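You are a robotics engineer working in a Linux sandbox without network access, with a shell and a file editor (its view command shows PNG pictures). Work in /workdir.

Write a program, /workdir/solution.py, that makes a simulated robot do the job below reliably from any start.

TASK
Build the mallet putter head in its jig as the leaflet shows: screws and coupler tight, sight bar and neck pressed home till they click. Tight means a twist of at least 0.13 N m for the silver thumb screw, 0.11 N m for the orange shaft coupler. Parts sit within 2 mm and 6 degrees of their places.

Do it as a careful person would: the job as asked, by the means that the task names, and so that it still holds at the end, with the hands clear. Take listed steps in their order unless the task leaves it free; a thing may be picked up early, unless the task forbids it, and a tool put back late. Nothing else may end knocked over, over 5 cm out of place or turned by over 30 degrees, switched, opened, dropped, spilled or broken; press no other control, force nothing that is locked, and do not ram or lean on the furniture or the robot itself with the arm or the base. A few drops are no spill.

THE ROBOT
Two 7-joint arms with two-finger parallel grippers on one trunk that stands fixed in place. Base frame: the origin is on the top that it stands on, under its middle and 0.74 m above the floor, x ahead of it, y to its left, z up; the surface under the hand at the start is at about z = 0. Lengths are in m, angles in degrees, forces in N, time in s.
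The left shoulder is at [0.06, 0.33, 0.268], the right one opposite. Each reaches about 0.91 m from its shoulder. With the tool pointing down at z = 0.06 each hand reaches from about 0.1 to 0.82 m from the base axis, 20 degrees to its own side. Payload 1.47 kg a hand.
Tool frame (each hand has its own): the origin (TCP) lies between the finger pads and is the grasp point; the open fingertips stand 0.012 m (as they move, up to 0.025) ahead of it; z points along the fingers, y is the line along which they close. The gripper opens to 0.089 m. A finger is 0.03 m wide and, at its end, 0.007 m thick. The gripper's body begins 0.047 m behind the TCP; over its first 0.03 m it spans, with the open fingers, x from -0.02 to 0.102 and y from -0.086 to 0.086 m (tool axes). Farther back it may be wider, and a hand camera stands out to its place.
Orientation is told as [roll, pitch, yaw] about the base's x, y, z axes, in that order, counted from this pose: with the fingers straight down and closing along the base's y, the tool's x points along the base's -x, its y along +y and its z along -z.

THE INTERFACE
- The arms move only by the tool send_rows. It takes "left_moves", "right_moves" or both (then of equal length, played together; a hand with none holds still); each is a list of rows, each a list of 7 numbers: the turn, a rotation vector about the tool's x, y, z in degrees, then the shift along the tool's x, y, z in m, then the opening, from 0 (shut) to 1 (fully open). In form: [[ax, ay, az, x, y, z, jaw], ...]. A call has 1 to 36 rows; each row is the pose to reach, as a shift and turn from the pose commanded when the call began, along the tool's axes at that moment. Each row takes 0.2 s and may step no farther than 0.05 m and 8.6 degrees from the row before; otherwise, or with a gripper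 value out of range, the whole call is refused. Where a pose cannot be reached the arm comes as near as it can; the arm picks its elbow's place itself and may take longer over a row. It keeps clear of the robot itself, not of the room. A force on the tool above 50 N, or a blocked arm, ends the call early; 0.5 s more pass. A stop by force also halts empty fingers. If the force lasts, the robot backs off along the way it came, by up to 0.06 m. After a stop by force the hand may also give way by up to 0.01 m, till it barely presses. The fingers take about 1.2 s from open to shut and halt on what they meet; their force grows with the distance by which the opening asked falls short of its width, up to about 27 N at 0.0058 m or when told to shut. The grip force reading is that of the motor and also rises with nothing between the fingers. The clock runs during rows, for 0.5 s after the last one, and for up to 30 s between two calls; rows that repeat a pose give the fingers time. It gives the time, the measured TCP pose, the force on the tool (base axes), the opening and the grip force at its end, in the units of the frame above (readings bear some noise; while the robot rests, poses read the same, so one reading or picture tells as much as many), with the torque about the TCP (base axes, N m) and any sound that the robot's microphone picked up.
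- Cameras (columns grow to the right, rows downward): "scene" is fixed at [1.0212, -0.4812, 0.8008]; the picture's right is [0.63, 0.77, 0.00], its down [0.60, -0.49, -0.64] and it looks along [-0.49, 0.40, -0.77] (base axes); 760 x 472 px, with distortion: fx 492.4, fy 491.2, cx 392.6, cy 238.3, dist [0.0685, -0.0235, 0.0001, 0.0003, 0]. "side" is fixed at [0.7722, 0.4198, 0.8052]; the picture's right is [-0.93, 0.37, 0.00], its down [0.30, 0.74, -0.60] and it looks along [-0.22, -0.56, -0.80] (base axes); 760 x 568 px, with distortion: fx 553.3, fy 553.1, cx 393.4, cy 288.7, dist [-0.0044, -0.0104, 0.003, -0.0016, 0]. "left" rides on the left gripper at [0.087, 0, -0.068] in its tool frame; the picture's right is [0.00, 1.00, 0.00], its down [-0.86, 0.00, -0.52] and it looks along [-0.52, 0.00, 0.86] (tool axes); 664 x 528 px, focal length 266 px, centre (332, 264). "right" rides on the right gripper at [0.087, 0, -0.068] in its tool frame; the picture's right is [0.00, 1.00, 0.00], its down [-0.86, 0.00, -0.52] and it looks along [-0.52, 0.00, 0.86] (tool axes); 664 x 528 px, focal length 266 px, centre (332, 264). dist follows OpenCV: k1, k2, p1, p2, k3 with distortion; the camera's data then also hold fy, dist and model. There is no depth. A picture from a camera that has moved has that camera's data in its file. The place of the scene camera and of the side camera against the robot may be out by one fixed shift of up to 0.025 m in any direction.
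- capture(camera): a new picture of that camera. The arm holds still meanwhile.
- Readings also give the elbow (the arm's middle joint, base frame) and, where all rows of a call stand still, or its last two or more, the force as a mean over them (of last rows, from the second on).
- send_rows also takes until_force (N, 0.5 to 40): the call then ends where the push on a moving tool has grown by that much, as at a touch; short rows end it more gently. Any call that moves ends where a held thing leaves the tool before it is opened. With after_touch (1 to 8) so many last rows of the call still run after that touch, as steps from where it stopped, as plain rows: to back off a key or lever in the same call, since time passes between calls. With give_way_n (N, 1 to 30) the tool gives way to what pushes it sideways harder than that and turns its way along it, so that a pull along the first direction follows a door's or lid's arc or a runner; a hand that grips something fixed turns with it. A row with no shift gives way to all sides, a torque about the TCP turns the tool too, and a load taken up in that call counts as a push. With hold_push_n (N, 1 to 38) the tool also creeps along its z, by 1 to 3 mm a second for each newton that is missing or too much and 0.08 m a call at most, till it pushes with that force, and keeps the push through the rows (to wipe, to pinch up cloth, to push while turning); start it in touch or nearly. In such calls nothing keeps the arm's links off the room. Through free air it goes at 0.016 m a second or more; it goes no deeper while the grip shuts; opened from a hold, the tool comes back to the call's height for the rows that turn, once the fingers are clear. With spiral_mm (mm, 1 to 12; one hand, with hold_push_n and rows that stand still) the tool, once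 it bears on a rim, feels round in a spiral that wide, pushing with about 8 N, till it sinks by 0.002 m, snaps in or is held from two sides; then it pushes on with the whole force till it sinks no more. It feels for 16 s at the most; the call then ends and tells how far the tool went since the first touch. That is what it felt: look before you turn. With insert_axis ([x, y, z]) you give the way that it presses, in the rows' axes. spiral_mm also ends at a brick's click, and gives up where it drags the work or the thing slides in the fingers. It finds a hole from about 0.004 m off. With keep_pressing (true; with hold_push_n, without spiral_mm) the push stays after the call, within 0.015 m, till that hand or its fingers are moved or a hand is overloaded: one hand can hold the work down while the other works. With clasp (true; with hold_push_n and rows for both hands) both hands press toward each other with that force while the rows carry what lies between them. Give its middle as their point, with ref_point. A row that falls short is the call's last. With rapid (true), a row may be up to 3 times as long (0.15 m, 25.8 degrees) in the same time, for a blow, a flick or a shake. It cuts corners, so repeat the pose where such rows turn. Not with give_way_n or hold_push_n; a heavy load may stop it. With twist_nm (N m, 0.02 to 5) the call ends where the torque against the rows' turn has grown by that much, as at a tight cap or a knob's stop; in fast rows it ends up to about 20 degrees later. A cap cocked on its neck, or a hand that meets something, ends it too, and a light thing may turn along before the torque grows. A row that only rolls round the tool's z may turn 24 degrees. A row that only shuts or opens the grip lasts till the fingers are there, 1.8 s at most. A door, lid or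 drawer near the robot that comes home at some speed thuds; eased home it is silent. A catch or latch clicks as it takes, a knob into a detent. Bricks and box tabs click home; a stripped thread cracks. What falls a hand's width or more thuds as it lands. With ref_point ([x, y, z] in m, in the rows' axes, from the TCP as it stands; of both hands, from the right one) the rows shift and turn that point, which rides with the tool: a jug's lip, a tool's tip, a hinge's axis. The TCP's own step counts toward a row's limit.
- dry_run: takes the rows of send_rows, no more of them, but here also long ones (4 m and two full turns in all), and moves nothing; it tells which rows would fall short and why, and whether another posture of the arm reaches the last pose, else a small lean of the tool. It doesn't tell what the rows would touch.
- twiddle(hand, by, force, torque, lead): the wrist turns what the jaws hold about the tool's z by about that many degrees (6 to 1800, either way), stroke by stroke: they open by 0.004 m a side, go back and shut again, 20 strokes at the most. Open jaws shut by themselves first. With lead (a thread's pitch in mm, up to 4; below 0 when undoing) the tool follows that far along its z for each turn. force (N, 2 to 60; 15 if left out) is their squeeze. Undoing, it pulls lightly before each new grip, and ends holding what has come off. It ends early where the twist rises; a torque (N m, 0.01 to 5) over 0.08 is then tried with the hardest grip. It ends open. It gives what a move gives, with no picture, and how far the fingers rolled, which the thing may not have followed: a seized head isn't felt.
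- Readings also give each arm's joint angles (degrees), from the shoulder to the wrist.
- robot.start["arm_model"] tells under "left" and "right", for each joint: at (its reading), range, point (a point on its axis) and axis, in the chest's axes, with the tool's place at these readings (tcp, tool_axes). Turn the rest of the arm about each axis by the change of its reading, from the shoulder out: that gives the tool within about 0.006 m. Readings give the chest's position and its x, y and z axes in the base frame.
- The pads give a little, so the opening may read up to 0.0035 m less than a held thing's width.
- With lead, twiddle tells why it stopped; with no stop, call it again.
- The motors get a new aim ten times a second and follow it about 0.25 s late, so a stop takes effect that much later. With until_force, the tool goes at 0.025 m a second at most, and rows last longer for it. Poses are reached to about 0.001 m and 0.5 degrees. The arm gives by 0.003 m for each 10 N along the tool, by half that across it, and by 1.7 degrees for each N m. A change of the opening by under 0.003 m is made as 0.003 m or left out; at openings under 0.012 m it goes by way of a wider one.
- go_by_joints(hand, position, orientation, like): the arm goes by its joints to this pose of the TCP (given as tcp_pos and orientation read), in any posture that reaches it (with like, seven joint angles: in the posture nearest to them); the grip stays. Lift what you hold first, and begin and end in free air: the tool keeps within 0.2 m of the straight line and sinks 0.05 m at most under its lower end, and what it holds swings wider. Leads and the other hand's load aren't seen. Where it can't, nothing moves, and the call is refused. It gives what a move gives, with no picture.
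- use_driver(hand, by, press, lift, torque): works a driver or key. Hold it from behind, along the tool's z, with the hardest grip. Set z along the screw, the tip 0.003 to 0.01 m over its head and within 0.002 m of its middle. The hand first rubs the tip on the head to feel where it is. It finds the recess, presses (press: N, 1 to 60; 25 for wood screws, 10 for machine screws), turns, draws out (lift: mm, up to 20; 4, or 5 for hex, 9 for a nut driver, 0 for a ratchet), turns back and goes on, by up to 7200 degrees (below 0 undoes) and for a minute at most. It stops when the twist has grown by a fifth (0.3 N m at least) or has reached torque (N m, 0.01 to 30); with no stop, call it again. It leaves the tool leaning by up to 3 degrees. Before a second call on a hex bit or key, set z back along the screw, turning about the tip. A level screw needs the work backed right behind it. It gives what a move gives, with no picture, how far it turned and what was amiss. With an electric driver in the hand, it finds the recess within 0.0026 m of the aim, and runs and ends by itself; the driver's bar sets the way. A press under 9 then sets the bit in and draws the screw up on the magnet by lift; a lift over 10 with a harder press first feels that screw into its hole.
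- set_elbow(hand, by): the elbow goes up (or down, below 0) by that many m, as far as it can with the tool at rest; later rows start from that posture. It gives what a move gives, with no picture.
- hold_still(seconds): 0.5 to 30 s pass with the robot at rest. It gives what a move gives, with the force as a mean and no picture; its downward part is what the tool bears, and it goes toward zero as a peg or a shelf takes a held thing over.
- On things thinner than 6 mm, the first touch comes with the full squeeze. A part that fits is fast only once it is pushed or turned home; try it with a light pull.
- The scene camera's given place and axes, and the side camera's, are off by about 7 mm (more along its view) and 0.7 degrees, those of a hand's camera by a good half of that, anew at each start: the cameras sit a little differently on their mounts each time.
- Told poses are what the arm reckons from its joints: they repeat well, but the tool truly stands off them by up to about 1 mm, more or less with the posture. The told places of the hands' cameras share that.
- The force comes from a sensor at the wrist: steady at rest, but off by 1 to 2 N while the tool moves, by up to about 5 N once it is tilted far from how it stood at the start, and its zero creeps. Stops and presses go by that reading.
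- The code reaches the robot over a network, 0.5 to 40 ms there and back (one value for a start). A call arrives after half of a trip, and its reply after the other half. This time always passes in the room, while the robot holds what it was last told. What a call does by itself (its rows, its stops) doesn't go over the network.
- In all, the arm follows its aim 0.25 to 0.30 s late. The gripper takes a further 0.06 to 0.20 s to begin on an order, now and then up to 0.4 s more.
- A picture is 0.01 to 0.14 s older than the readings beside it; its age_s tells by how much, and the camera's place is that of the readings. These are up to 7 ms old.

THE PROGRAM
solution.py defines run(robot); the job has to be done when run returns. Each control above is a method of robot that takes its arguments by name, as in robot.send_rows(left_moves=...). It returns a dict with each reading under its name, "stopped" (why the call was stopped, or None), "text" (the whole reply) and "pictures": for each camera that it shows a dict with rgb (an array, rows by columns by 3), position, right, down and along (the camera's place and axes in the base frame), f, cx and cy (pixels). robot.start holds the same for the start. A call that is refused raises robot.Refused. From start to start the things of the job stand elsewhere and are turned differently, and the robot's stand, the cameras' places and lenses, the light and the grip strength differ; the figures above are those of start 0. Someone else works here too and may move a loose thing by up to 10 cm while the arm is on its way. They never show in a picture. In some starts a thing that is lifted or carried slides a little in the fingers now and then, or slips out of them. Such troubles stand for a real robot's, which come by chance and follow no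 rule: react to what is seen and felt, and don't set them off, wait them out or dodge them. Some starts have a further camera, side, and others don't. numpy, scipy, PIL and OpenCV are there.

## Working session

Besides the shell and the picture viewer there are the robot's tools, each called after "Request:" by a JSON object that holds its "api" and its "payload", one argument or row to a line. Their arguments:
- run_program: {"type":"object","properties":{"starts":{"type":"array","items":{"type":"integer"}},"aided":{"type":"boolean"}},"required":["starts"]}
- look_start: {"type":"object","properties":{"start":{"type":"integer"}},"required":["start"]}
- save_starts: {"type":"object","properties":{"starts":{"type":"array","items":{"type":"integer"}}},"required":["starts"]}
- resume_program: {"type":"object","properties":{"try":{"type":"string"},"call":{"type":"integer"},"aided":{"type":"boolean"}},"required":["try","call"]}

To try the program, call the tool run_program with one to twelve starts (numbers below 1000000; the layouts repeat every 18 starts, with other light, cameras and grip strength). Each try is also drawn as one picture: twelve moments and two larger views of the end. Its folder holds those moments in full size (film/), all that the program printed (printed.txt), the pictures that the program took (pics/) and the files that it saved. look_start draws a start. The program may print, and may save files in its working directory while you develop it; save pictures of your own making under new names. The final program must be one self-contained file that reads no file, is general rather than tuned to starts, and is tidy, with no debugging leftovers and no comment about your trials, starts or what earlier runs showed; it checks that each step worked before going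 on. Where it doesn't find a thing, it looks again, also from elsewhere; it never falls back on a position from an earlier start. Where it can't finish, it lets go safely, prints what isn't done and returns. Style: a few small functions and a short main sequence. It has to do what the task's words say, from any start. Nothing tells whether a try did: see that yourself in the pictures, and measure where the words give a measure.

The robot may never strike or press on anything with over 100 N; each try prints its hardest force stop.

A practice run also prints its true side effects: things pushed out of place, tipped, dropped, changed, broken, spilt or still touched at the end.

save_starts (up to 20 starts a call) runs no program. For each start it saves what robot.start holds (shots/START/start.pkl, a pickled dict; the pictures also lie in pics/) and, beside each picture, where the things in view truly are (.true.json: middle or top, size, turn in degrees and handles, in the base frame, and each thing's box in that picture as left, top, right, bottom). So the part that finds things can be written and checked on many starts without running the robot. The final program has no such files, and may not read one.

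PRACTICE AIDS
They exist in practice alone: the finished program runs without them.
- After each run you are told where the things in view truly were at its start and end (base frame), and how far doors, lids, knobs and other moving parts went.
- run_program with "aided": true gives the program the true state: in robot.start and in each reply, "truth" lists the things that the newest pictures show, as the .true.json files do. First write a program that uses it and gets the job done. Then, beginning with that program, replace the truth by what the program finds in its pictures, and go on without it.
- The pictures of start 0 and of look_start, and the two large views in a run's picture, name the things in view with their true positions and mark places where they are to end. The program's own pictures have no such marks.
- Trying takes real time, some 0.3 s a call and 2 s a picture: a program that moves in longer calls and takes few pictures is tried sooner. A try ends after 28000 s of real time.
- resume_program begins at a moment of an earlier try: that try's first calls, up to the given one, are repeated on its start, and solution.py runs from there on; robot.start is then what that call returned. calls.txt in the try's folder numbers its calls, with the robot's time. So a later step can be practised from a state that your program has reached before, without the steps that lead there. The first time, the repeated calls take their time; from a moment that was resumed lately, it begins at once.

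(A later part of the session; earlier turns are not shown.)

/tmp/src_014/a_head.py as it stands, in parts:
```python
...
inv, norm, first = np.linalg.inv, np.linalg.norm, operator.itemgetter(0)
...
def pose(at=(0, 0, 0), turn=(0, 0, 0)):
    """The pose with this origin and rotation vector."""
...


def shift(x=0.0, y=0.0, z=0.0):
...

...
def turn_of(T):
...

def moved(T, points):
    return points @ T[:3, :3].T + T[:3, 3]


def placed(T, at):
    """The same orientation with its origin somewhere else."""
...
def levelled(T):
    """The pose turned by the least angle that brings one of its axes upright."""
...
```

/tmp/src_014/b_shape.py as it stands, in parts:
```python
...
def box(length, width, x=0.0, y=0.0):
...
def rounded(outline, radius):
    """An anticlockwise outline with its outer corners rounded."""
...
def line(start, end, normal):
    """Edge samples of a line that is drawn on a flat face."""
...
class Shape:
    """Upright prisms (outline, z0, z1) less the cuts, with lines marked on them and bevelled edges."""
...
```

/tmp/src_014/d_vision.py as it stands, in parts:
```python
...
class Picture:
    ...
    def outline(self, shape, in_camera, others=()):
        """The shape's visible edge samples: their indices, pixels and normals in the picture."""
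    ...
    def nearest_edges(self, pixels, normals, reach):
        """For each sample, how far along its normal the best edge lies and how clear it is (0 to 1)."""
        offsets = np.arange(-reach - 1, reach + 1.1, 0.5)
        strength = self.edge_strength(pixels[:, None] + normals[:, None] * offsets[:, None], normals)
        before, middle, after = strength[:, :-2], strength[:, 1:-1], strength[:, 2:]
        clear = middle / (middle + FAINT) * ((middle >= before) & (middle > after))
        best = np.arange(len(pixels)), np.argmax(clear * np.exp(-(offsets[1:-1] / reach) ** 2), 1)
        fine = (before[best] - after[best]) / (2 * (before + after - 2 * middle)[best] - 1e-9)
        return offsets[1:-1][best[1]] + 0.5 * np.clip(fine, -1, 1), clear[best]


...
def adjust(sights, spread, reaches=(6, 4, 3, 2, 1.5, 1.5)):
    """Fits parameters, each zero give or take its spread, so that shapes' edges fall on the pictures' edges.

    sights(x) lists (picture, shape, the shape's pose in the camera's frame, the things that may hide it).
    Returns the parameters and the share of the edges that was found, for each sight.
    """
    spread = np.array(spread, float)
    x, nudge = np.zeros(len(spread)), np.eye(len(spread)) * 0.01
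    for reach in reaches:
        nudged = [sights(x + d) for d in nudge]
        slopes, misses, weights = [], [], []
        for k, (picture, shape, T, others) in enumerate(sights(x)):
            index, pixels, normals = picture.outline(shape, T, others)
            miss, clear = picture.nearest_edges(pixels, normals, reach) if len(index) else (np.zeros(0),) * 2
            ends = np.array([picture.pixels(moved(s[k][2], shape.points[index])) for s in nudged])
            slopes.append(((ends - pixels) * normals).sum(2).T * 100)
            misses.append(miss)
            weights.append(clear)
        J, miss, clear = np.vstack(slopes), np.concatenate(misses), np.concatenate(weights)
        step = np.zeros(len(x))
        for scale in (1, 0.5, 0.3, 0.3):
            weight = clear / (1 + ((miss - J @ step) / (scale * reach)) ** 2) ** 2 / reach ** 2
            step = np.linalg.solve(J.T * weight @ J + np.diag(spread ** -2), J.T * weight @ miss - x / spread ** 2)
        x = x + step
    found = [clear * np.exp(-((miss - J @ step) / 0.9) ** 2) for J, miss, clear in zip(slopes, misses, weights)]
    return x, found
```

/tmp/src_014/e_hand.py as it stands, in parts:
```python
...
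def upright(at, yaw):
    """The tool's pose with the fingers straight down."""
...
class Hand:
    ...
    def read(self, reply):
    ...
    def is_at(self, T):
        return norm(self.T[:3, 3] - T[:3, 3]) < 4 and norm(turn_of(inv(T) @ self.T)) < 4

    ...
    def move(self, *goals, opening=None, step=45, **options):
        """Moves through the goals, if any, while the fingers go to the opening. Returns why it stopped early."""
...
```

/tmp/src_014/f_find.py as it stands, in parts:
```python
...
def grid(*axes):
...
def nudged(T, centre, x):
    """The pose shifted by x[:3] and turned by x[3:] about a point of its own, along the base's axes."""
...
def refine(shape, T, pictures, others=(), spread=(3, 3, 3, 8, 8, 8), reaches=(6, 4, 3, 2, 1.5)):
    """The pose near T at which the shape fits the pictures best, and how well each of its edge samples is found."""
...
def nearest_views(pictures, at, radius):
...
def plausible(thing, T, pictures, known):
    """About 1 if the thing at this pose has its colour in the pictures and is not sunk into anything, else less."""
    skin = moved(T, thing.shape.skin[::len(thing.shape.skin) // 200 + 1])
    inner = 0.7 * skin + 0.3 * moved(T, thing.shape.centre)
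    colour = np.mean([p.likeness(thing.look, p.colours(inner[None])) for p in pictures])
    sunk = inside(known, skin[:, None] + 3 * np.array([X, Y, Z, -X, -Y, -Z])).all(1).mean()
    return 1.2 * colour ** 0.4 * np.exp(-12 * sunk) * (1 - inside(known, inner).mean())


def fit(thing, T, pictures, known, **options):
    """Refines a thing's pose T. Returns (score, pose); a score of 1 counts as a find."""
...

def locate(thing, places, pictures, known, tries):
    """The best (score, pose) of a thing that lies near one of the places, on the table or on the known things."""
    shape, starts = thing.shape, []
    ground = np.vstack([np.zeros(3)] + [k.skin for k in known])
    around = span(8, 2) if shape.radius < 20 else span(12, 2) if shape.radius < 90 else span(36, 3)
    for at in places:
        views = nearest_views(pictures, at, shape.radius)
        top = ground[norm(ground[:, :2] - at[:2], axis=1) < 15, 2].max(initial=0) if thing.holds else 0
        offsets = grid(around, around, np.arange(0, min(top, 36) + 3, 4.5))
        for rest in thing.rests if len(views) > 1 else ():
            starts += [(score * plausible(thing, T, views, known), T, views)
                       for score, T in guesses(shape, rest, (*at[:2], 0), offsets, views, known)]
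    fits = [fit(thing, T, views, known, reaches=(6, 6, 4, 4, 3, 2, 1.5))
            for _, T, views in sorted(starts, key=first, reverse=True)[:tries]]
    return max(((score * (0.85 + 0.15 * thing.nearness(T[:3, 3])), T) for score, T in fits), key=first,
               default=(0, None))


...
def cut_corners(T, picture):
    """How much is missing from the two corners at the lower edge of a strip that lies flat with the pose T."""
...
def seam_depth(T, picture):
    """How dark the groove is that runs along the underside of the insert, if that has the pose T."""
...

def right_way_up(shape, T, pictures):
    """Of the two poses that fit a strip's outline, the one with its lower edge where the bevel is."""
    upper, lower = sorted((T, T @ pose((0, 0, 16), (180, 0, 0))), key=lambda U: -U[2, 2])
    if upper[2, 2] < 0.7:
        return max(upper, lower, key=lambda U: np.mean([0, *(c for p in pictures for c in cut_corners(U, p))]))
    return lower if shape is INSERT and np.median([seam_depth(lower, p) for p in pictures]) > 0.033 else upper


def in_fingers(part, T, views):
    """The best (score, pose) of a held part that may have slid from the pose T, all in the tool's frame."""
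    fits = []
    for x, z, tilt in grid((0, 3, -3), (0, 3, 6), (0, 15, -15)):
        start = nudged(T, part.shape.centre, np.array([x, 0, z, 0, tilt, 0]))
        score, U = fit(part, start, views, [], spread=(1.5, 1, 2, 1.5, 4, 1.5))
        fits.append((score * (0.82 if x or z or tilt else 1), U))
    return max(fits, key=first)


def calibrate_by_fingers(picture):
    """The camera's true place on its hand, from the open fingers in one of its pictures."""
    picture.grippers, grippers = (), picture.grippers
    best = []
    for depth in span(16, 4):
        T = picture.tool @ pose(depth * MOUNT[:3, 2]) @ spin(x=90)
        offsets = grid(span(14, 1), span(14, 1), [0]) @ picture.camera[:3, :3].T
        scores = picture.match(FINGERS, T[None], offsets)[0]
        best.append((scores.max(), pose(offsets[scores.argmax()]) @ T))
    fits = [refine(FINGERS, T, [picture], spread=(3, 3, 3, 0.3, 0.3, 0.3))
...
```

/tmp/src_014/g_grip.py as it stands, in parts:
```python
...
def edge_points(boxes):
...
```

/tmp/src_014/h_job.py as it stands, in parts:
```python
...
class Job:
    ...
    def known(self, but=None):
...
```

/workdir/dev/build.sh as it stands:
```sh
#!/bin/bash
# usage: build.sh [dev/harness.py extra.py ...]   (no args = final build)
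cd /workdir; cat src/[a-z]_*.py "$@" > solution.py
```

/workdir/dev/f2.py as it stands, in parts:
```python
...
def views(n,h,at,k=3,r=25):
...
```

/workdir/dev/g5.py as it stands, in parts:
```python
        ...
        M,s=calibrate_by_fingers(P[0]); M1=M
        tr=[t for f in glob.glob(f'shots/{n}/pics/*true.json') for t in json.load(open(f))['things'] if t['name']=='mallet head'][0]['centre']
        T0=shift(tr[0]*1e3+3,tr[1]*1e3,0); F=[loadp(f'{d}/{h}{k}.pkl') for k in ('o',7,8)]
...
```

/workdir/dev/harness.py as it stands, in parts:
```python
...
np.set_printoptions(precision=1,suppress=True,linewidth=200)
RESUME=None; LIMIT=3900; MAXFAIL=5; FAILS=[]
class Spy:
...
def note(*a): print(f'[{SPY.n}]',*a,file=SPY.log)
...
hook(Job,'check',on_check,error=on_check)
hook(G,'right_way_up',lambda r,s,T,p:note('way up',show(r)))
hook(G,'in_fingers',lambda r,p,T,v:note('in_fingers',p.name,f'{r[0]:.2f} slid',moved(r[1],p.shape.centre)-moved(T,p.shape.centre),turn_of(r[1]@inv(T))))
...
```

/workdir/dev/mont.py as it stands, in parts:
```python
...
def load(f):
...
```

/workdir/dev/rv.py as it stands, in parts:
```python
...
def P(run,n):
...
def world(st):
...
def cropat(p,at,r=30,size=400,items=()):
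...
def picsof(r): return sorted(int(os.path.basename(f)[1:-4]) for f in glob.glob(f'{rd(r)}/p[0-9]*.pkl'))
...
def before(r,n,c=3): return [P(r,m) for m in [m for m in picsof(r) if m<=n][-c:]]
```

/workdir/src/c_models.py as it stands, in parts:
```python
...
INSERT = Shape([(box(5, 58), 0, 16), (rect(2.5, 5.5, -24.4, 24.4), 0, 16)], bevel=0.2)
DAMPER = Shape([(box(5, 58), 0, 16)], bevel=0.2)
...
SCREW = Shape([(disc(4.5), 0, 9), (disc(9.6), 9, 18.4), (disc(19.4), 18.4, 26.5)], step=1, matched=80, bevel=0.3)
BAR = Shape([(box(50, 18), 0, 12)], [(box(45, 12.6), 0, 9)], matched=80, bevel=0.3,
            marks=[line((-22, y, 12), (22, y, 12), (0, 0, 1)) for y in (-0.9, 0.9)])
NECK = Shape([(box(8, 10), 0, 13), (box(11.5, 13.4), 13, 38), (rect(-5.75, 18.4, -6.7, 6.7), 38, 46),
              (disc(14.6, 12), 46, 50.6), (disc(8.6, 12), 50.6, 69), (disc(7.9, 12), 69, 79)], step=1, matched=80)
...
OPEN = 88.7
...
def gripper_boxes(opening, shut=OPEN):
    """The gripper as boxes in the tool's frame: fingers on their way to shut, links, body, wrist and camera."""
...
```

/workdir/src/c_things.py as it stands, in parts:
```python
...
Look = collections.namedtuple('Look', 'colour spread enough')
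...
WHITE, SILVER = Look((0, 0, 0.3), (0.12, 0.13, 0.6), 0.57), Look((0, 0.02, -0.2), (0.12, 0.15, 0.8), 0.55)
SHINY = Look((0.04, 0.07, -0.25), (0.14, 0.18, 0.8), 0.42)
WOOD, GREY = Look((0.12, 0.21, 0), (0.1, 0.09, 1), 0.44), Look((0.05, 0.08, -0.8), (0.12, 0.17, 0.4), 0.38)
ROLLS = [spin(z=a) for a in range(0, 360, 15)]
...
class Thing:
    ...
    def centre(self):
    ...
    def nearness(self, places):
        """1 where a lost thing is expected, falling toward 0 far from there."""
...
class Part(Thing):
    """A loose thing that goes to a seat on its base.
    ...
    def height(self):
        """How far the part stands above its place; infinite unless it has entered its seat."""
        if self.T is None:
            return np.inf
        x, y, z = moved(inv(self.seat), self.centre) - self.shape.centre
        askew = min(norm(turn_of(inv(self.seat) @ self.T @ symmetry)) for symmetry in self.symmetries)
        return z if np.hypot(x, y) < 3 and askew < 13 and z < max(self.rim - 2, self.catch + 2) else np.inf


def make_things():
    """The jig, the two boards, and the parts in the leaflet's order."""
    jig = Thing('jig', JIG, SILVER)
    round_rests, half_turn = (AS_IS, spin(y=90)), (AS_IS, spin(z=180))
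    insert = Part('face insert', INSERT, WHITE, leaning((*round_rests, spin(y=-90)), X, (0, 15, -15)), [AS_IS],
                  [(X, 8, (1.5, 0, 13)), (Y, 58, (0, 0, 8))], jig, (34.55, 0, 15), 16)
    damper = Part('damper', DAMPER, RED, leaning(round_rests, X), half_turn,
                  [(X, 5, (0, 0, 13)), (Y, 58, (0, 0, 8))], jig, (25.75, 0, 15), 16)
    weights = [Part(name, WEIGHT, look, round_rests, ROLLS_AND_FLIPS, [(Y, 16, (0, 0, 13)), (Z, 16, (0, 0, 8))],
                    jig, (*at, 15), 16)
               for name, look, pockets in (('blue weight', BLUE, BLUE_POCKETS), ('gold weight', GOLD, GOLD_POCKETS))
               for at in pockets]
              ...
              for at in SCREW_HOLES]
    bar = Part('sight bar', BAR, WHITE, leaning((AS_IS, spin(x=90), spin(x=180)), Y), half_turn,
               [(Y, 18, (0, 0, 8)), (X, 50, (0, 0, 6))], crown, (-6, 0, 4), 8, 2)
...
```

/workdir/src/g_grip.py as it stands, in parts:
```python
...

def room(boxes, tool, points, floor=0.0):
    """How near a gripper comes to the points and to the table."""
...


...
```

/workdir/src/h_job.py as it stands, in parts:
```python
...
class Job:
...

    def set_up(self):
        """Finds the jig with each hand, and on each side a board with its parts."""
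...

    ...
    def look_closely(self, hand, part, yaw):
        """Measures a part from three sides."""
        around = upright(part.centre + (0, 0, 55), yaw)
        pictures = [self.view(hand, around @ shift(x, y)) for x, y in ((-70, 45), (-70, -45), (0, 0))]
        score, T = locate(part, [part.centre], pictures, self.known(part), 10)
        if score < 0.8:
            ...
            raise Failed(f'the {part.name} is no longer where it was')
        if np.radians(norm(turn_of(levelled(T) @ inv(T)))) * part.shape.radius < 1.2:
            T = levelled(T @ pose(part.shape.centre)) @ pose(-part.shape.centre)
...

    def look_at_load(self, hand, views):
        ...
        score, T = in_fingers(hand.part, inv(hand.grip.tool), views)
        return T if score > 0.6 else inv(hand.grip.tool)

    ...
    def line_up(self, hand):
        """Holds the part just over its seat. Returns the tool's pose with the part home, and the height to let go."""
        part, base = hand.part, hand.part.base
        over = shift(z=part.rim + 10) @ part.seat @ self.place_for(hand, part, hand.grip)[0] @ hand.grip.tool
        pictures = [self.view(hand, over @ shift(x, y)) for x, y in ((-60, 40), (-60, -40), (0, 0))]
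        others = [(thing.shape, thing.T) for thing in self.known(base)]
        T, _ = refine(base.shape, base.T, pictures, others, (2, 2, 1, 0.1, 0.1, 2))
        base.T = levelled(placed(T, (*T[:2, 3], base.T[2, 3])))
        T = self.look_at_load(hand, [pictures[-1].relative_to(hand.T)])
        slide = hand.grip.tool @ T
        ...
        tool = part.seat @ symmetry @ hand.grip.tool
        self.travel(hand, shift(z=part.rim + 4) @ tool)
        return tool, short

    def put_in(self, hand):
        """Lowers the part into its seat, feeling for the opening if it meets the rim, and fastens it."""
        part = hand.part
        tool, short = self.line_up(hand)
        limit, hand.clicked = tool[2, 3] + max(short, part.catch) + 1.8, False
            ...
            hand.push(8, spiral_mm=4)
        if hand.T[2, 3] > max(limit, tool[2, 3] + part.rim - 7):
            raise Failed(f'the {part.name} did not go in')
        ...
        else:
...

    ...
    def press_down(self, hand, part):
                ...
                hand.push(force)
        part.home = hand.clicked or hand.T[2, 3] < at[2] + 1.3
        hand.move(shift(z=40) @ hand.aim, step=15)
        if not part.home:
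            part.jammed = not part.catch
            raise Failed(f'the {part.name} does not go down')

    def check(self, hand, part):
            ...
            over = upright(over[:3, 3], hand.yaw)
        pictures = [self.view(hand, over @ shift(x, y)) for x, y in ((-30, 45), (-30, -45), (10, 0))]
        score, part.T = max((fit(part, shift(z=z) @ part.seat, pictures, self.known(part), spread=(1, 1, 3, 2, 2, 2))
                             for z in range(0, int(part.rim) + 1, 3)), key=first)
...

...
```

```bash
cd /workdir; cp -r src /tmp/src_014b; python3 - <<'E'
import re
def sub(f,a,b):
    s=open(f).read(); assert s.count(a)==1,(f,a,s.count(a)); open(f,'w').write(s.replace(a,b))
sub('src/f_find.py','''    """The best (score, pose) of a held part that may have slid from the pose T, all in the tool's frame."""
    fits = []
    for x, z, tilt in grid((0, 3, -3), (0, 3, 6), (0, 15, -15)):
        start = nudged(T, part.shape.centre, np.array([x, 0, z, 0, tilt, 0]))
        score, U = fit(part, start, views, [], spread=(1.5, 1, 2, 1.5, 4, 1.5))
        fits.append((score * (0.82 if x or z or tilt else 1), U))
    return max(fits, key=first)
''','''    """The best (score, pose) of a held part that may have slid from the pose T, all in the tool's frame.

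    Edges that run from pad to pad tell most about a slide, and a small slide is likelier than a large one.
    """
    shape, fits = part.shape, []
    for x, z, tilt in grid((0, 3, -3), (0, 3, 6), (0, 15, -15)):
        start = nudged(T, shape.centre, np.array([x, 0, z, 0, tilt, 0]))
        U, _ = refine(shape, start, views, spread=(1.5, 1, 2, 1.5, 4, 1.5))
        found, total = 0, 6
        for view in views:
            index, pixels, normals = view.outline(shape, inv(view.camera) @ U)
            miss, clear = view.nearest_edges(pixels, normals, 1.5)
            weights = abs(shape.along[index] @ U[1, :3]) + 0.2
            found, total = found + clear * np.exp(-(miss / 0.9) ** 2) @ weights, total + weights.sum()
        slide = (moved(U, shape.centre) - moved(T, shape.centre)) * (1.5, 1, 1)
        fits.append((found / total * (1 - 0.2 * min(np.hypot(norm(slide) / 4, turn_between(T, U) / 12), 1)), U))
    return max(fits, key=first)
''')
sub('src/a_head.py','''def moved(T, points):''','''def turn_between(A, B):
    return norm(turn_of(inv(A) @ B))


def moved(T, points):''')
sub('src/d_vision.py','''        offsets = np.arange(-reach - 1, reach + 1.1, 0.5)
''','''        if not len(pixels):
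            return np.zeros((2, 0))
        offsets = np.arange(-reach - 1, reach + 1.1, 0.5)
''')
sub('src/d_vision.py','picture.nearest_edges(pixels, normals, reach) if len(index) else (np.zeros(0),) * 2','picture.nearest_edges(pixels, normals, reach)')
sub('src/c_things.py','norm(turn_of(inv(self.seat) @ self.T @ symmetry))','turn_between(self.seat, self.T @ symmetry)')
sub('src/e_hand.py','norm(turn_of(inv(T) @ self.T)) < 4','turn_between(T, self.T) < 4')
sub('src/h_job.py','np.radians(norm(turn_of(levelled(T) @ inv(T))))','np.radians(turn_between(T, levelled(T)))')
sub('src/h_job.py','return T if score > 0.6 else','return T if score > 0.2 else')
sub('src/f_find.py','skin[:, None] + 3 * np.array([X, Y, Z, -X, -Y, -Z])','skin[:, None] + 3 * np.array([X, Y, 1.5 * Z, -X, -Y, -Z])')
sub('src/g_grip.py','''def room(boxes''','''def rear(tool):
    """How far out the open gripper keeps, counted like the foot of a leaflet that leans back behind the work."""
    return (moved(tool, edge_points(gripper_boxes(OPEN))) @ (1, 0, 0.5)).min()


def room(boxes''')
sub('src/h_job.py','''    def set_up(self):''','''    def views(self, hand, around, offsets):
        """Pictures from beside a pose of the tool, taken no nearer to the leaflet than need be."""
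        limit = min(self.jig.centre[0] - 85, rear(around) - 15)
        poses = [around @ shift(x, y) for x, y in offsets]
        return [self.view(hand, shift(max(limit - rear(T), 0)) @ T) for T in poses]

    def measure_base(self, base, pictures):
        """Measures a base anew, as this hand reckons it; the parts that are home in it follow."""
        others = [(thing.shape, thing.T) for thing in self.known(base)]
        base.T = levelled(refine(base.shape, base.T, pictures, others, (2, 2, 1, 0.1, 0.1, 2))[0])
        for part in self.parts:
            if part.home and part.base is base:
                part.T = part.seat

    def set_up(self):''')
sub('src/h_job.py','''        around = upright(part.centre + (0, 0, 55), yaw)
        pictures = [self.view(hand, around @ shift(x, y)) for x, y in ((-70, 45), (-70, -45), (0, 0))]
''','''        pictures = self.views(hand, upright(part.centre + (0, 0, 55), yaw), ((-70, 45), (-70, -45), (0, 0)))
''')
sub('src/h_job.py','''        part, base = hand.part, hand.part.base
''','''        part = hand.part
''')
sub('src/h_job.py','''        pictures = [self.view(hand, over @ shift(x, y)) for x, y in ((-60, 40), (-60, -40), (0, 0))]
        others = [(thing.shape, thing.T) for thing in self.known(base)]
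        T, _ = refine(base.shape, base.T, pictures, others, (2, 2, 1, 0.1, 0.1, 2))
        base.T = levelled(placed(T, (*T[:2, 3], base.T[2, 3])))
''','''        pictures = self.views(hand, over, ((-60, 40), (-60, -40), (0, 0)))
        self.measure_base(part.base, pictures)
''')
sub('src/h_job.py','shift(z=part.rim + 4) @ tool','shift(z=part.rim + 6) @ tool')
sub('src/h_job.py','tool[2, 3] + part.rim - 7','tool[2, 3] + part.rim - 4')
sub('src/h_job.py','''        pictures = [self.view(hand, over @ shift(x, y)) for x, y in ((-30, 45), (-30, -45), (10, 0))]
''','''        pictures = self.views(hand, over, ((-30, 45), (-30, -45), (10, 0)))
        self.measure_base(part.base, pictures)
''')
sub('src/h_job.py','''        part.home = hand.clicked or hand.T[2, 3] < at[2] + 1.3
        hand.move(shift(z=40) @ hand.aim, step=15)
        if not part.home:
            part.jammed = not part.catch
''','''        part.home = hand.clicked or hand.T[2, 3] < at[2] + 1.3
        part.jammed = not part.catch and hand.T[2, 3] > at[2] + 5
        hand.move(shift(z=40) @ hand.aim, step=15)
        if not part.home:
''')
E
grep -n "def check" -A18 src/h_job.py
```

```text
354:    def check(self, hand, part):
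355-        """Looks whether a part is in its seat, and how high."""
356-        over = upright(part.seat[:3, 3] + (part.shape.high[2] + 45) * Z, wrap(lean_and_yaw(hand.aim)[1], 180))
357-        if not hand.can_reach(over):
358-            over = upright(over[:3, 3], hand.yaw)
359-        pictures = self.views(hand, over, ((-30, 45), (-30, -45), (10, 0)))
360-        self.measure_base(part.base, pictures)
361-        score, part.T = max((fit(part, shift(z=z) @ part.seat, pictures, self.known(part), spread=(1, 1, 3, 2, 2, 2))
362-                             for z in range(0, int(part.rim) + 1, 3)), key=first)
363-        part.home &= part.height < 4
364-        if score < 0.55 or part.height == np.inf:
365-            part.home = False
366-            part.lose(part.centre)
367-            raise Failed(f'the {part.name} is not in its seat')
368-
369-    # The steps
370-
371-    def recover(self, part, regrip):
372-        """Takes both hands away after a failure, and finds the part again if it is lost."""
```

```bash
cd /workdir; grep -n "locate sight bar" runs/01[1234]_*/log.txt | cut -c1-170
```

```text
runs/011_start0/log.txt:342:[344] locate sight bar 0.92 [576.4 139.8   9. ] tilt 0.3 yaw -176.0 moved [ 0.9 -0.3  0. ]
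runs/011_start2/log.txt:385:[385] locate sight bar 0.80 [498.5 408.2   9.9] tilt 0.4 yaw -19.9 moved [0.6 0.1 0.1]
runs/011_start3/log.txt:355:[355] locate sight bar 0.68 [493.4 374.5  12. ] tilt 178.6 yaw 7.7 moved [ 0.1 -0.3 -0.4]
runs/011_start5/log.txt:374:[374] locate sight bar 0.97 [573.1 375.9   9.7] tilt 1.2 yaw -117.2 moved [-0.3 -0.1 -0.2]
runs/012_start12/log.txt:736:[690] locate sight bar 1.48 [623.4 307.2   9.8] tilt 1.1 yaw 87.1 moved [0.2 0.1 0.4]
runs/012_start3/log.txt:571:[536] locate sight bar 1.16 [493.7 374.4  12.1] tilt 178.9 yaw -172.2 moved [ 0.1 -0.2 -0. ]
runs/012_start9/log.txt:597:[561] locate sight bar 1.43 [539.3 159.6   8.5] tilt 0.8 yaw 180.0 moved [ 0.2 -0.  -0.4]
runs/014_start12/log.txt:493:[482] locate sight bar 1.59 [623.6 307.4   9.4] tilt 1.4 yaw -93.0 moved [-0.   0.1  0.1]
runs/014_start20/log.txt:460:[442] locate sight bar 1.36 [498.2 407.8   9. ] tilt 0.7 yaw -20.0 moved [ 0.4 -0.7 -0. ]
runs/014_start25/log.txt:409:[398] locate sight bar 1.51 [586.9 389.8   9.3] tilt 0.8 yaw -120.2 moved [-0.   0.1  0.3]
runs/014_start26/log.txt:499:[484] locate sight bar 1.63 [614.3 177.8   8.4] tilt 1.2 yaw 31.4 moved [ 0.3 -0.1 -0.9]
runs/014_start26/log.txt:521:[510] locate sight bar 1.62 [613.5 179.4   9.6] tilt 0.6 yaw 33.0 moved [ 0.3 -0.2  0.1]
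runs/014_start26/log.txt:537:[524] locate sight bar 1.56 [655.7 435.3  -0.2] tilt 0.6 yaw 32.9 moved [-0.   0.5 -0.5]
runs/014_start28/log.txt:410:[394] locate sight bar 1.19 [447.9 202.2  11.7] tilt 177.9 yaw 83.1 moved [ 0.2 -0.3  0.1]
runs/014_start31/log.txt:576:[592] locate sight bar 1.50 [565.7 365.9   9.4] tilt 0.3 yaw 102.8 moved [-0.2 -0.4 -0.1]
runs/014_start34/log.txt:425:[405] locate sight bar 1.46 [582.9  91.6   9.3] tilt 94.5 yaw 179.0 moved [-0.1  0.6  0. ]
runs/014_start34/log.txt:499:[470] locate sight bar 0.87 [ 505.8 -479.8   12.1] tilt 179.9 yaw 89.9 moved [0.3 0.5 2.5]
runs/014_start35/log.txt:506:[496] locate sight bar 1.70 [569.5 298.    9.5] tilt 0.2 yaw -29.5 moved [ 0.3 -0.   0.7]
```

```bash
cd /workdir; cat > dev/bar1.py <<'E'
exec(open('/workdir/dev/rv.py').read())
stripe=[line((-22, y, 12), (22, y, 12), (0, 0, 1)) for y in (-0.9, 0.9)]
def seam(z): return [line((-25,9*s,z),(25,9*s,z),(0,s,0)) for s in(-1,1)]+[line((25*s,-9,z),(25*s,9,z),(s,0,0)) for s in(-1,1)]
V={'old':BAR,'seam9.4':Shape([(box(50, 18), 0, 12)], [(box(45, 12.6), 0, 9)], matched=80, bevel=0.3,marks=stripe+seam(9.4)),
   'seam9':Shape([(box(50, 18), 0, 12)], [(box(45, 12.6), 0, 9)], matched=80, bevel=0.3,marks=stripe+seam(9))}
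ims=[]
for r,n in (('014_start34',405),('014_start34',470),('014_start28',394),('012_start3',536),('014_start20',442),('014_start25',398),('014_start26',524)):
    pics=before(r,n); th=world(pics[-1].state); bar=th[12]; known=[t for t in th if t.T is not None and t is not bar]; c=bar.centre; out=[]
    for k,S in V.items():
        bar.shape=S; s,T=locate(bar,[c],pics,known,10)
        flip=T@pose((0,0,12),(180,0,0)); s2,T2=fit(bar,flip,pics,known)
        out.append(f'{k} {s:.2f} z{T[:3,2].round(1)} flip {s2:.2f} col {plausible(bar,T,pics,known):.2f}')
    print(r,n,*out,sep=' | ')
    if len(ims)<9: ims+=[cropat(p,c,35,400) for p in pics]
cv2.imwrite('v/a.png',np.vstack([np.hstack(ims[i:i+3]) for i in(0,3,6)]))
E
OMP_NUM_THREADS=1 timeout 550 python3 dev/bar1.py
```

```text
014_start34 | 405 | old 1.46 z[ 0.   1.  -0.1] flip 1.43 col 1.14 | seam9.4 1.32 z[ 0.   1.  -0.1] flip 1.34 col 1.13 | seam9 1.43 z[-0.  -1.   0.1] flip 1.25 col 1.12
014_start34 | 470 | old 0.87 z[-0. -0. -1.] flip 0.75 col 0.70 | seam9.4 0.82 z[-0. -0. -1.] flip 0.73 col 0.70 | seam9 0.81 z[-0. -0. -1.] flip 0.74 col 0.70
014_start28 | 394 | old 1.19 z[-0.  0. -1.] flip 0.90 col 0.96 | seam9.4 1.14 z[-0.  0. -1.] flip 0.90 col 0.96 | seam9 1.14 z[-0.  0. -1.] flip 0.89 col 0.96
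012_start3 | 536 | old 1.14 z[-0.  0. -1.] flip 0.86 col 0.86 | seam9.4 1.11 z[-0.  0. -1.] flip 0.83 col 0.86 | seam9 1.10 z[-0.  0. -1.] flip 0.82 col 0.86
014_start20 | 442 | old 1.36 z[-0. -0.  1.] flip 0.88 col 1.14 | seam9.4 1.24 z[-0. -0.  1.] flip 0.81 col 1.14 | seam9 1.24 z[-0. -0.  1.] flip 0.80 col 1.13
014_start25 | 398 | old 1.51 z[-0.  0.  1.] flip 1.01 col 1.13 | seam9.4 1.50 z[-0.  0.  1.] flip 1.02 col 1.13 | seam9 1.47 z[-0.  0.  1.] flip 1.00 col 1.13
014_start26 | 524 | old 1.56 z[-0.  0.  1.] flip 0.89 col 1.10 | seam9.4 1.46 z[-0.  0.  1.] flip 0.91 col 1.10 | seam9 1.47 z[-0.  0.  1.] flip 0.90 col 1.10
```

View /workdir/v/a.png

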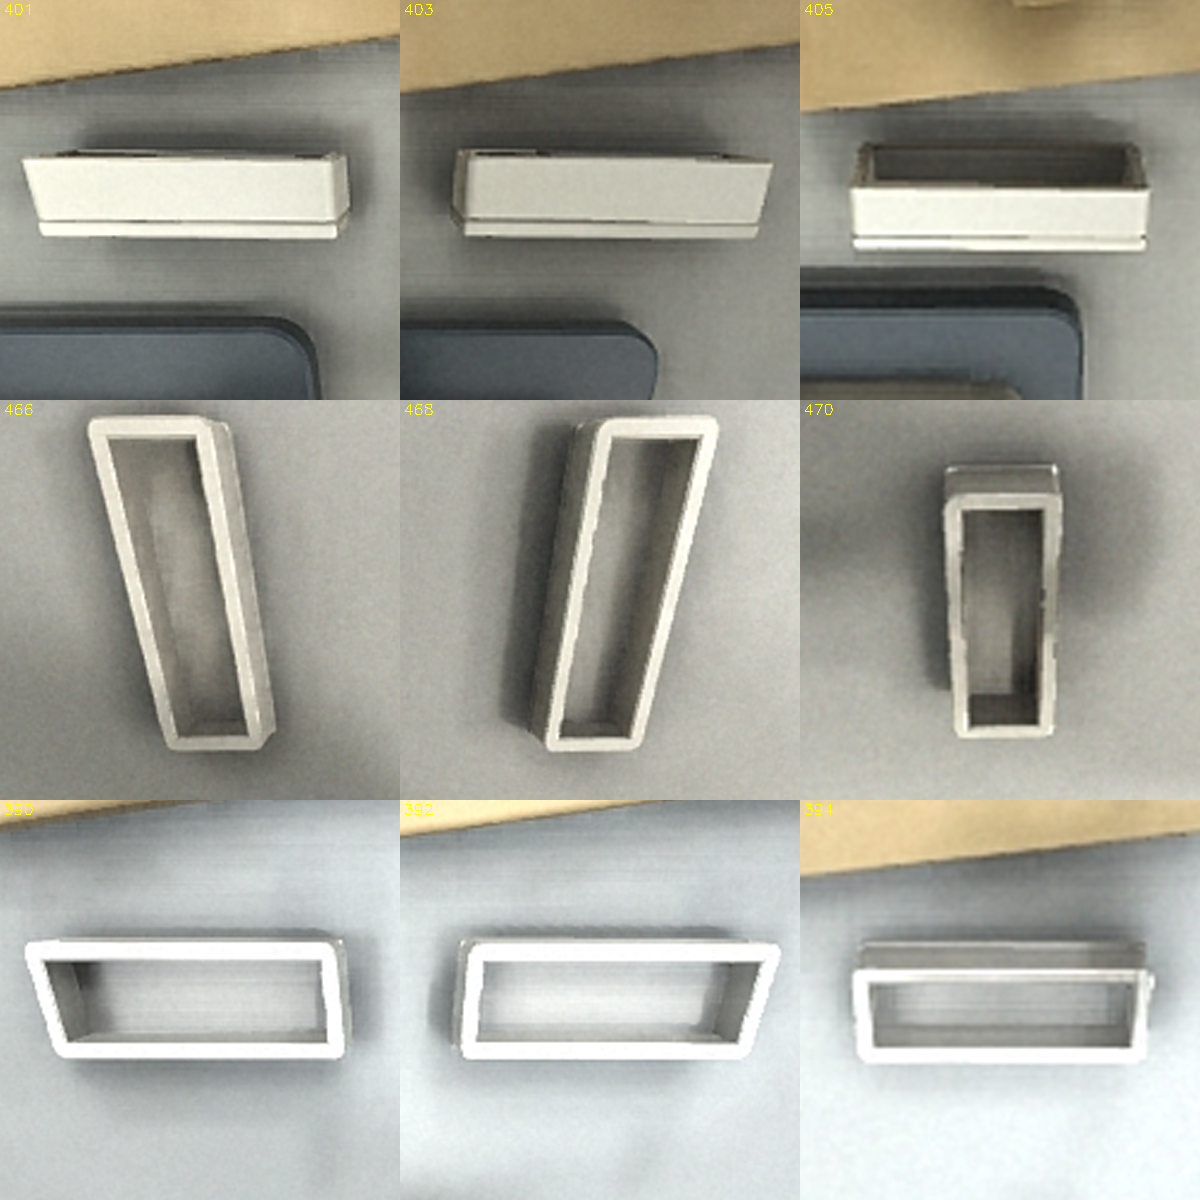

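```bash
cd /workdir; python3 - <<'E'
def sub(f,a,b):
    s=open(f).read(); assert s.count(a)==1,(f,a,s.count(a)); open(f,'w').write(s.replace(a,b))
sub('src/c_models.py','''BAR = Shape([(box(50, 18), 0, 12)], [(box(45, 12.6), 0, 9)], matched=80, bevel=0.3,
            marks=[line((-22, y, 12), (22, y, 12), (0, 0, 1)) for y in (-0.9, 0.9)])''','''BAR = Shape([(box(50, 18), 0, 12)], [(box(45, 12.6), 0, 9)], matched=80, bevel=0.3,
            marks=[*(line((-22, y, 12), (22, y, 12), Z) for y in (-0.9, 0.9)),
                   *(line((-24, y, 9), (24, y, 9), y / 9 * Y) for y in (-9, 9))])''')
sub('src/c_things.py','''SHINY = Look((0.04, 0.07, -0.25), (0.14, 0.18, 0.8), 0.42)
''','''SHINY, IVORY = Look((0.04, 0.07, -0.25), (0.14, 0.18, 0.8), 0.42), Look((0.01, 0.02, 0.1), (0.13, 0.15, 0.9), 0.56)
''')
sub('src/c_things.py',"Part('sight bar', BAR, WHITE,","Part('sight bar', BAR, IVORY,")
E
sed -i "s/^V={'old':BAR,.*/V={'new':BAR,'round':Shape([(rounded(box(50, 18),1.5), 0, 12)], [(box(45, 12.6), 0, 9)], matched=80, bevel=0.3,marks=stripe+seam(9)[:2]),/" dev/bar1.py; OMP_NUM_THREADS=1 timeout 550 python3 dev/bar1.py
```

```text
014_start34 | 405 | new 1.50 z[-0.  -1.   0.1] flip 1.32 col 1.13 | round 1.36 z[ 0.   1.  -0.1] flip 1.52 col 1.15 | seam9 1.48 z[-0.  -1.   0.1] flip 1.31 col 1.14
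014_start34 | 470 | new 1.22 z[-0. -0. -1.] flip 0.97 col 1.01 | round 1.27 z[-0. -0. -1.] flip 1.03 col 1.01 | seam9 1.20 z[-0. -0. -1.] flip 0.97 col 1.01
014_start28 | 394 | new 1.42 z[-0.  0. -1.] flip 1.08 col 1.15 | round 1.47 z[-0.  0. -1.] flip 1.13 col 1.15 | seam9 1.39 z[-0.  0. -1.] flip 1.09 col 1.15
012_start3 | 536 | new 1.46 z[-0.  0. -1.] flip 1.07 col 1.10 | round 1.51 z[-0.  0. -1.] flip 1.11 col 1.10 | seam9 1.43 z[-0.  0. -1.] flip 1.06 col 1.10
014_start20 | 442 | new 1.32 z[-0. -0.  1.] flip 0.84 col 1.17 | round 1.36 z[-0. -0.  1.] flip 0.88 col 1.17 | seam9 1.31 z[-0. -0.  1.] flip 0.83 col 1.17
014_start25 | 398 | new 1.57 z[-0.  0.  1.] flip 1.06 col 1.16 | round 1.63 z[-0.  0.  1.] flip 1.10 col 1.16 | seam9 1.55 z[-0.  0.  1.] flip 1.04 col 1.16
014_start26 | 524 | new 1.58 z[-0.  0.  1.] flip 0.95 col 1.15 | round 1.62 z[-0.  0.  1.] flip 0.96 col 1.15 | seam9 1.57 z[-0.  0.  1.] flip 0.96 col 1.15
```

```bash
cd /workdir; python3 - <<'E'
def sub(f,a,b):
    s=open(f).read(); assert s.count(a)==1,(f,a,s.count(a)); open(f,'w').write(s.replace(a,b))
sub('src/c_models.py','BAR = Shape([(box(50, 18), 0, 12)]','BAR = Shape([(rounded(box(50, 18), 1.5), 0, 12)]')
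sub('src/f_find.py','''def right_way_up(shape, T, pictures):
    """Of the two poses that fit a strip's outline, the one with its lower edge where the bevel is."""
    upper, lower = sorted((T, T @ pose((0, 0, 16), (180, 0, 0))), key=lambda U: -U[2, 2])
    if upper[2, 2] < 0.7:
        return max(upper, lower, key=lambda U: np.mean([0, *(c for p in pictures for c in cut_corners(U, p))]))
    return lower if shape is INSERT and np.median([seam_depth(lower, p) for p in pictures]) > 0.033 else upper
''','''def right_way_up(part, T, pictures, known):
    """Chooses between the two poses with the same outline: a strip's lower edge is the bevelled one."""
    upper, lower = sorted((T, T @ pose(part.shape.high * Z, (180, 0, 0))), key=lambda U: -U[2, 2])
    if part.shape is BAR:
        return max((fit(part, U, pictures, known) for U in (upper, lower)), key=first)[1]
    if upper[2, 2] < 0.7:
        return max(upper, lower, key=lambda U: np.mean([0, *(c for p in pictures for c in cut_corners(U, p))]))
    return lower if part.shape is INSERT and np.median([seam_depth(lower, p) for p in pictures]) > 0.033 else upper
''')
sub('src/h_job.py','''        if np.radians(turn_between(T, levelled(T))) * part.shape.radius < 1.2:
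            T = levelled(T @ pose(part.shape.centre)) @ pose(-part.shape.centre)
        part.T = right_way_up(part.shape, T, pictures) if part.shape in (INSERT, DAMPER) else T
''','''        if np.radians(turn_between(T, levelled(T))) * part.shape.radius < 1.2:
            T = levelled(T @ pose(part.shape.centre)) @ pose(-part.shape.centre)
        part.T = right_way_up(part, T, pictures, self.known(part)) if part.shape in (INSERT, DAMPER, BAR) else T
''')
sub('dev/harness.py',"lambda r,s,T,p:note('way up'","lambda r,*a:note('way up'")
sub('dev/harness.py',"MAXFAIL=5","MAXFAIL=9")
E
timeout 570 dev/par.sh dev/replay.py "014_start32 014_start22 014_start34 014_start28" "012_start3 014_start25 014_start26 014_start35"
```

```text
014_start32: jig 1.53; weight board 1.50; crown 1.57; damper 1.34; blue 1.60; blue 1.45; gold 1.45; gold 1.26; face insert 1.28; jig 1.36; neck board 1.52; neck 1.28; ferrule 1.16; coupler 1.65; screw 1.18; screw 1.33; sight bar 1.47; FALSE  screw 0.75 ; FALSE ht bar 0.78 ; FALSE insert 0.77 ; 
014_start22: jig 1.35; weight board 1.70; crown 1.63; damper 1.71; blue 1.65; blue 1.55; gold 1.59; gold 1.54; face insert 1.32; jig 1.39; neck board 1.44; neck 1.35; ferrule 1.34; coupler 1.50; screw 1.51; screw 1.48; sight bar 1.14 12s; FALSE  screw 0.84 [565 154  20]; FALSE ht bar 0.85 [551 200  33]; FALSE insert 0.65 ; 
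014_start34: jig 1.35 ERR4; weight board 1.68; crown 1.68; damper 1.84; blue 1.85; blue 1.50; gold 1.44; gold 1.38; face insert 1.18; jig 1.36; neck board 1.70; neck 1.56; ferrule 1.48; coupler 1.63; screw 1.44; screw 1.33; sight bar 1.16 10s; FALSE  screw 0.68 ; FALSE ht bar 0.79 ; FALSE insert 0.78 ; 
014_start28: jig 1.62; weight board 1.84; crown 1.60; damper 1.82; blue 1.60; blue 1.48; gold 1.93; gold 1.65; face insert 1.36; jig 1.67; neck board 1.62; neck 1.55; ferrule 1.72; coupler 1.83; screw 1.52; screw 1.30; sight bar 1.58; FALSE  screw 0.75 ; FALSE ht bar 0.84 [552   6  28]; FALSE insert 0.70 ; 
012_start3: jig 1.64; weight board 1.62; crown 1.53; damper 1.86; blue 1.84; blue 1.71; gold 1.62; gold 1.56; face insert 1.29; jig 1.51; neck board 1.59; neck 1.36; ferrule 1.67; coupler 1.60; screw 1.41; screw 1.33; sight bar 1.55; FALSE  screw 0.81 [500 370  23]; FALSE ht bar 0.79 ; FALSE insert 0.79 ; 
014_start25: jig 1.44; weight board 1.76; crown 1.83; damper 1.89; blue 1.67; blue 1.68; gold 1.53; gold 1.42; face insert 1.31; jig 1.31; neck board 1.46; neck 1.25; ferrule 1.26; coupler 1.28; screw 1.11; screw 1.04; sight bar 1.52; FALSE  screw 0.63 ; FALSE ht bar 0.82 [350 321  10]; FALSE insert 0.54 ; 
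014_start26: jig 1.40; weight board 1.68; crown 1.53; damper 1.71; blue 1.67; blue 1.63; gold 1.54; gold 1.29; face insert 1.07 10s; jig 1.53; neck board 1.71; neck 1.52; ferrule 1.51; coupler 1.78; screw 1.50; screw 1.51; sight bar 1.56; FALSE  screw 1.00 [375 353   3]; FALSE ht bar 1.00 [369 277   8]; FALSE insert 0.72 ; 
014_start35: jig 1.42; weight board 1.54; crown 1.43; damper 1.65; blue 1.56; blue 1.36; gold 1.68; gold 1.44; face insert 1.71; jig 1.38; neck board 1.34; neck 1.43; ferrule 1.51; coupler 1.62; screw 1.23; screw 1.21; sight bar 1.61; FALSE  screw 0.90 [513 104  26]; FALSE ht bar 0.67 ; FALSE insert 0.84 [ 603 -229   10]; 
```

```bash
cd /workdir; cat > /tmp/v1.py <<'E'
exec(open('/workdir/dev/rv.py').read())
r='014_start26'; ps=[P(r,n) for n in picsof(r)[19:26]]
ims=[]
for at in ((375,353,3),(369,277,8)):
    for p in nearest_views(ps,np.array(at),20)[:3]: ims.append(cropat(p,at,70,400))
print(len(ims))
while len(ims)<6: ims.append(ims[0]*0)
cv2.imwrite('v/a.png',np.vstack([np.hstack(ims[i:i+3]) for i in(0,3)]))
E
python3 /tmp/v1.py
```

```text
6
```

View /workdir/v/a.png

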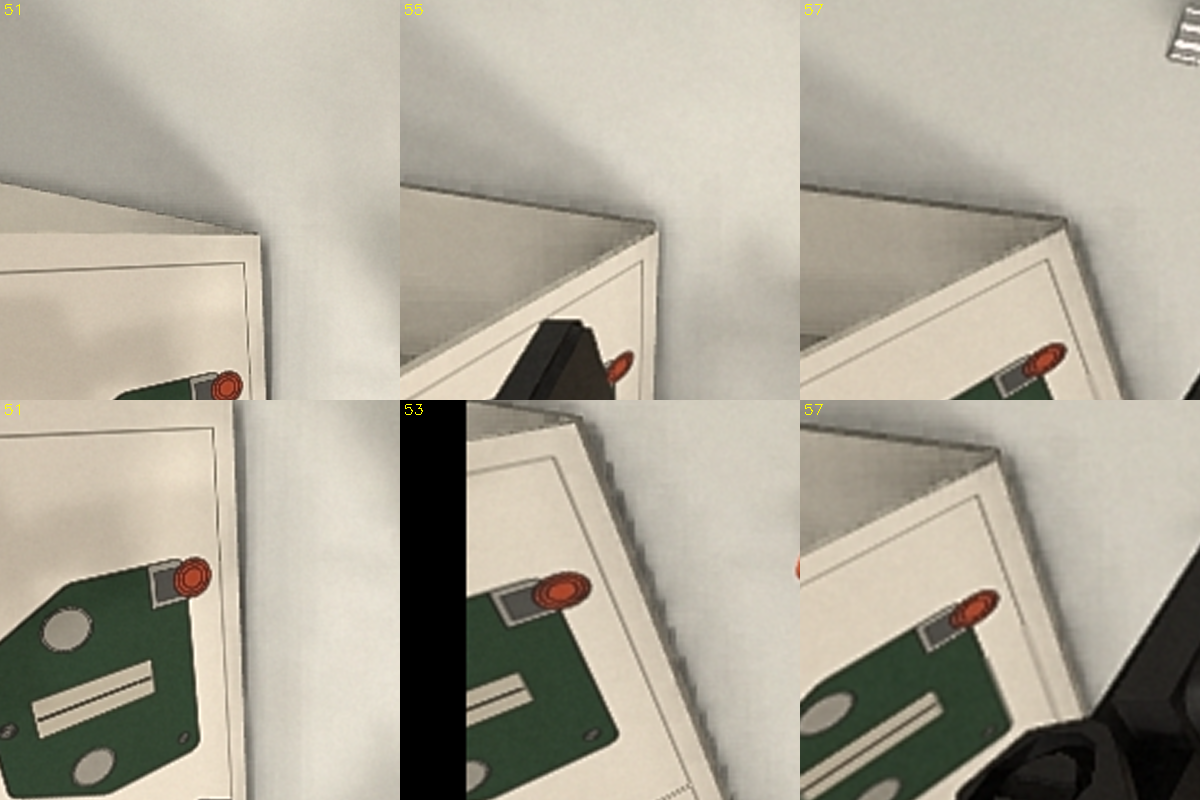

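```bash
cd /workdir; python3 - <<'E'
import json,glob
for n in range(18):
    seen={}
    for f in glob.glob(f'shots/{n}/pics/*true.json'):
        for t in json.load(open(f))['things']: seen[(t['name'],tuple(t.get('centre',t.get('top'))))]=t
    L=sorted((c[0],c[1],k) for k,c in seen if 'leaflet' not in k and 'board' not in k)
    print(n,L[0],L[-1],max(abs(l[1]) for l in L))
def sub(f,a,b):
    s=open(f).read(); assert s.count(a)==1,(f,a,s.count(a)); open(f,'w').write(s.replace(a,b))
sub('src/f_find.py','''    return max(((score * (0.85 + 0.15 * thing.nearness(T[:3, 3])), T) for score, T in fits), key=first,
               default=(0, None))
''','''    return max(((score * credit(thing, T[:3, 3]), T) for score, T in fits), key=first, default=(0, None))
''')
sub('src/f_find.py','''def locate(thing''','''def credit(thing, at):
    """A find counts less far from where it is expected, and where the leaflet's drawings may stand."""
    return (0.85 + 0.15 * thing.nearness(at)) * np.interp(at[0], (380, 410), (0.8, 1))


def locate(thing''')
E
dev/build.sh dev/harness.py; python3 -c "import solution"; awk 'length>120' src/*.py; cp -r src /tmp/src_015
```

```text
0 (0.486, 0.22, 'black ferrule') (0.671, 0.238, 'orange shaft coupler') 0.451
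1 (0.455, -0.228, 'blue putter weight') (0.664, 0.212, 'white sight bar') 0.412
2 (0.459, -0.317, 'blue putter weight') (0.618, -0.291, 'blue putter weight') 0.408
3 (0.456, -0.27, 'gold putter weight') (0.676, -0.231, 'blue putter weight') 0.375
4 (0.435, -0.18, 'gold putter weight') (0.648, -0.18, 'blue putter weight') 0.498
5 (0.422, -0.203, 'blue putter weight') (0.613, -0.118, 'white face insert') 0.525
6 (0.459, -0.045, 'green crown plate') (0.655, -0.125, 'blue putter weight') 0.405
7 (0.455, -0.23, 'gold putter weight') (0.647, -0.254, 'red damper strip') 0.451
8 (0.457, -0.155, 'green crown plate') (0.644, 0.268, 'silver thumb screw') 0.422
9 (0.384, -0.377, 'blue putter weight') (0.591, -0.262, 'white face insert') 0.461
10 (0.448, 0.202, 'white sight bar') (0.649, -0.406, 'gold putter weight') 0.463
11 (0.47, 0.21, 'white sight bar') (0.664, -0.24, 'gold putter weight') 0.356
12 (0.454, -0.203, 'blue putter weight') (0.653, -0.185, 'gold putter weight') 0.375
13 (0.46, -0.312, 'gold putter weight') (0.65, 0.203, 'silver thumb screw') 0.366
14 (0.448, -0.391, 'blue putter weight') (0.65, 0.348, 'silver thumb screw') 0.406
15 (0.453, 0.338, 'black ferrule') (0.656, -0.218, 'gold putter weight') 0.338
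16 (0.454, -0.139, 'green crown plate') (0.618, 0.294, 'silver thumb screw') 0.394
17 (0.408, -0.361, 'red damper strip') (0.618, -0.336, 'gold putter weight') 0.373
```

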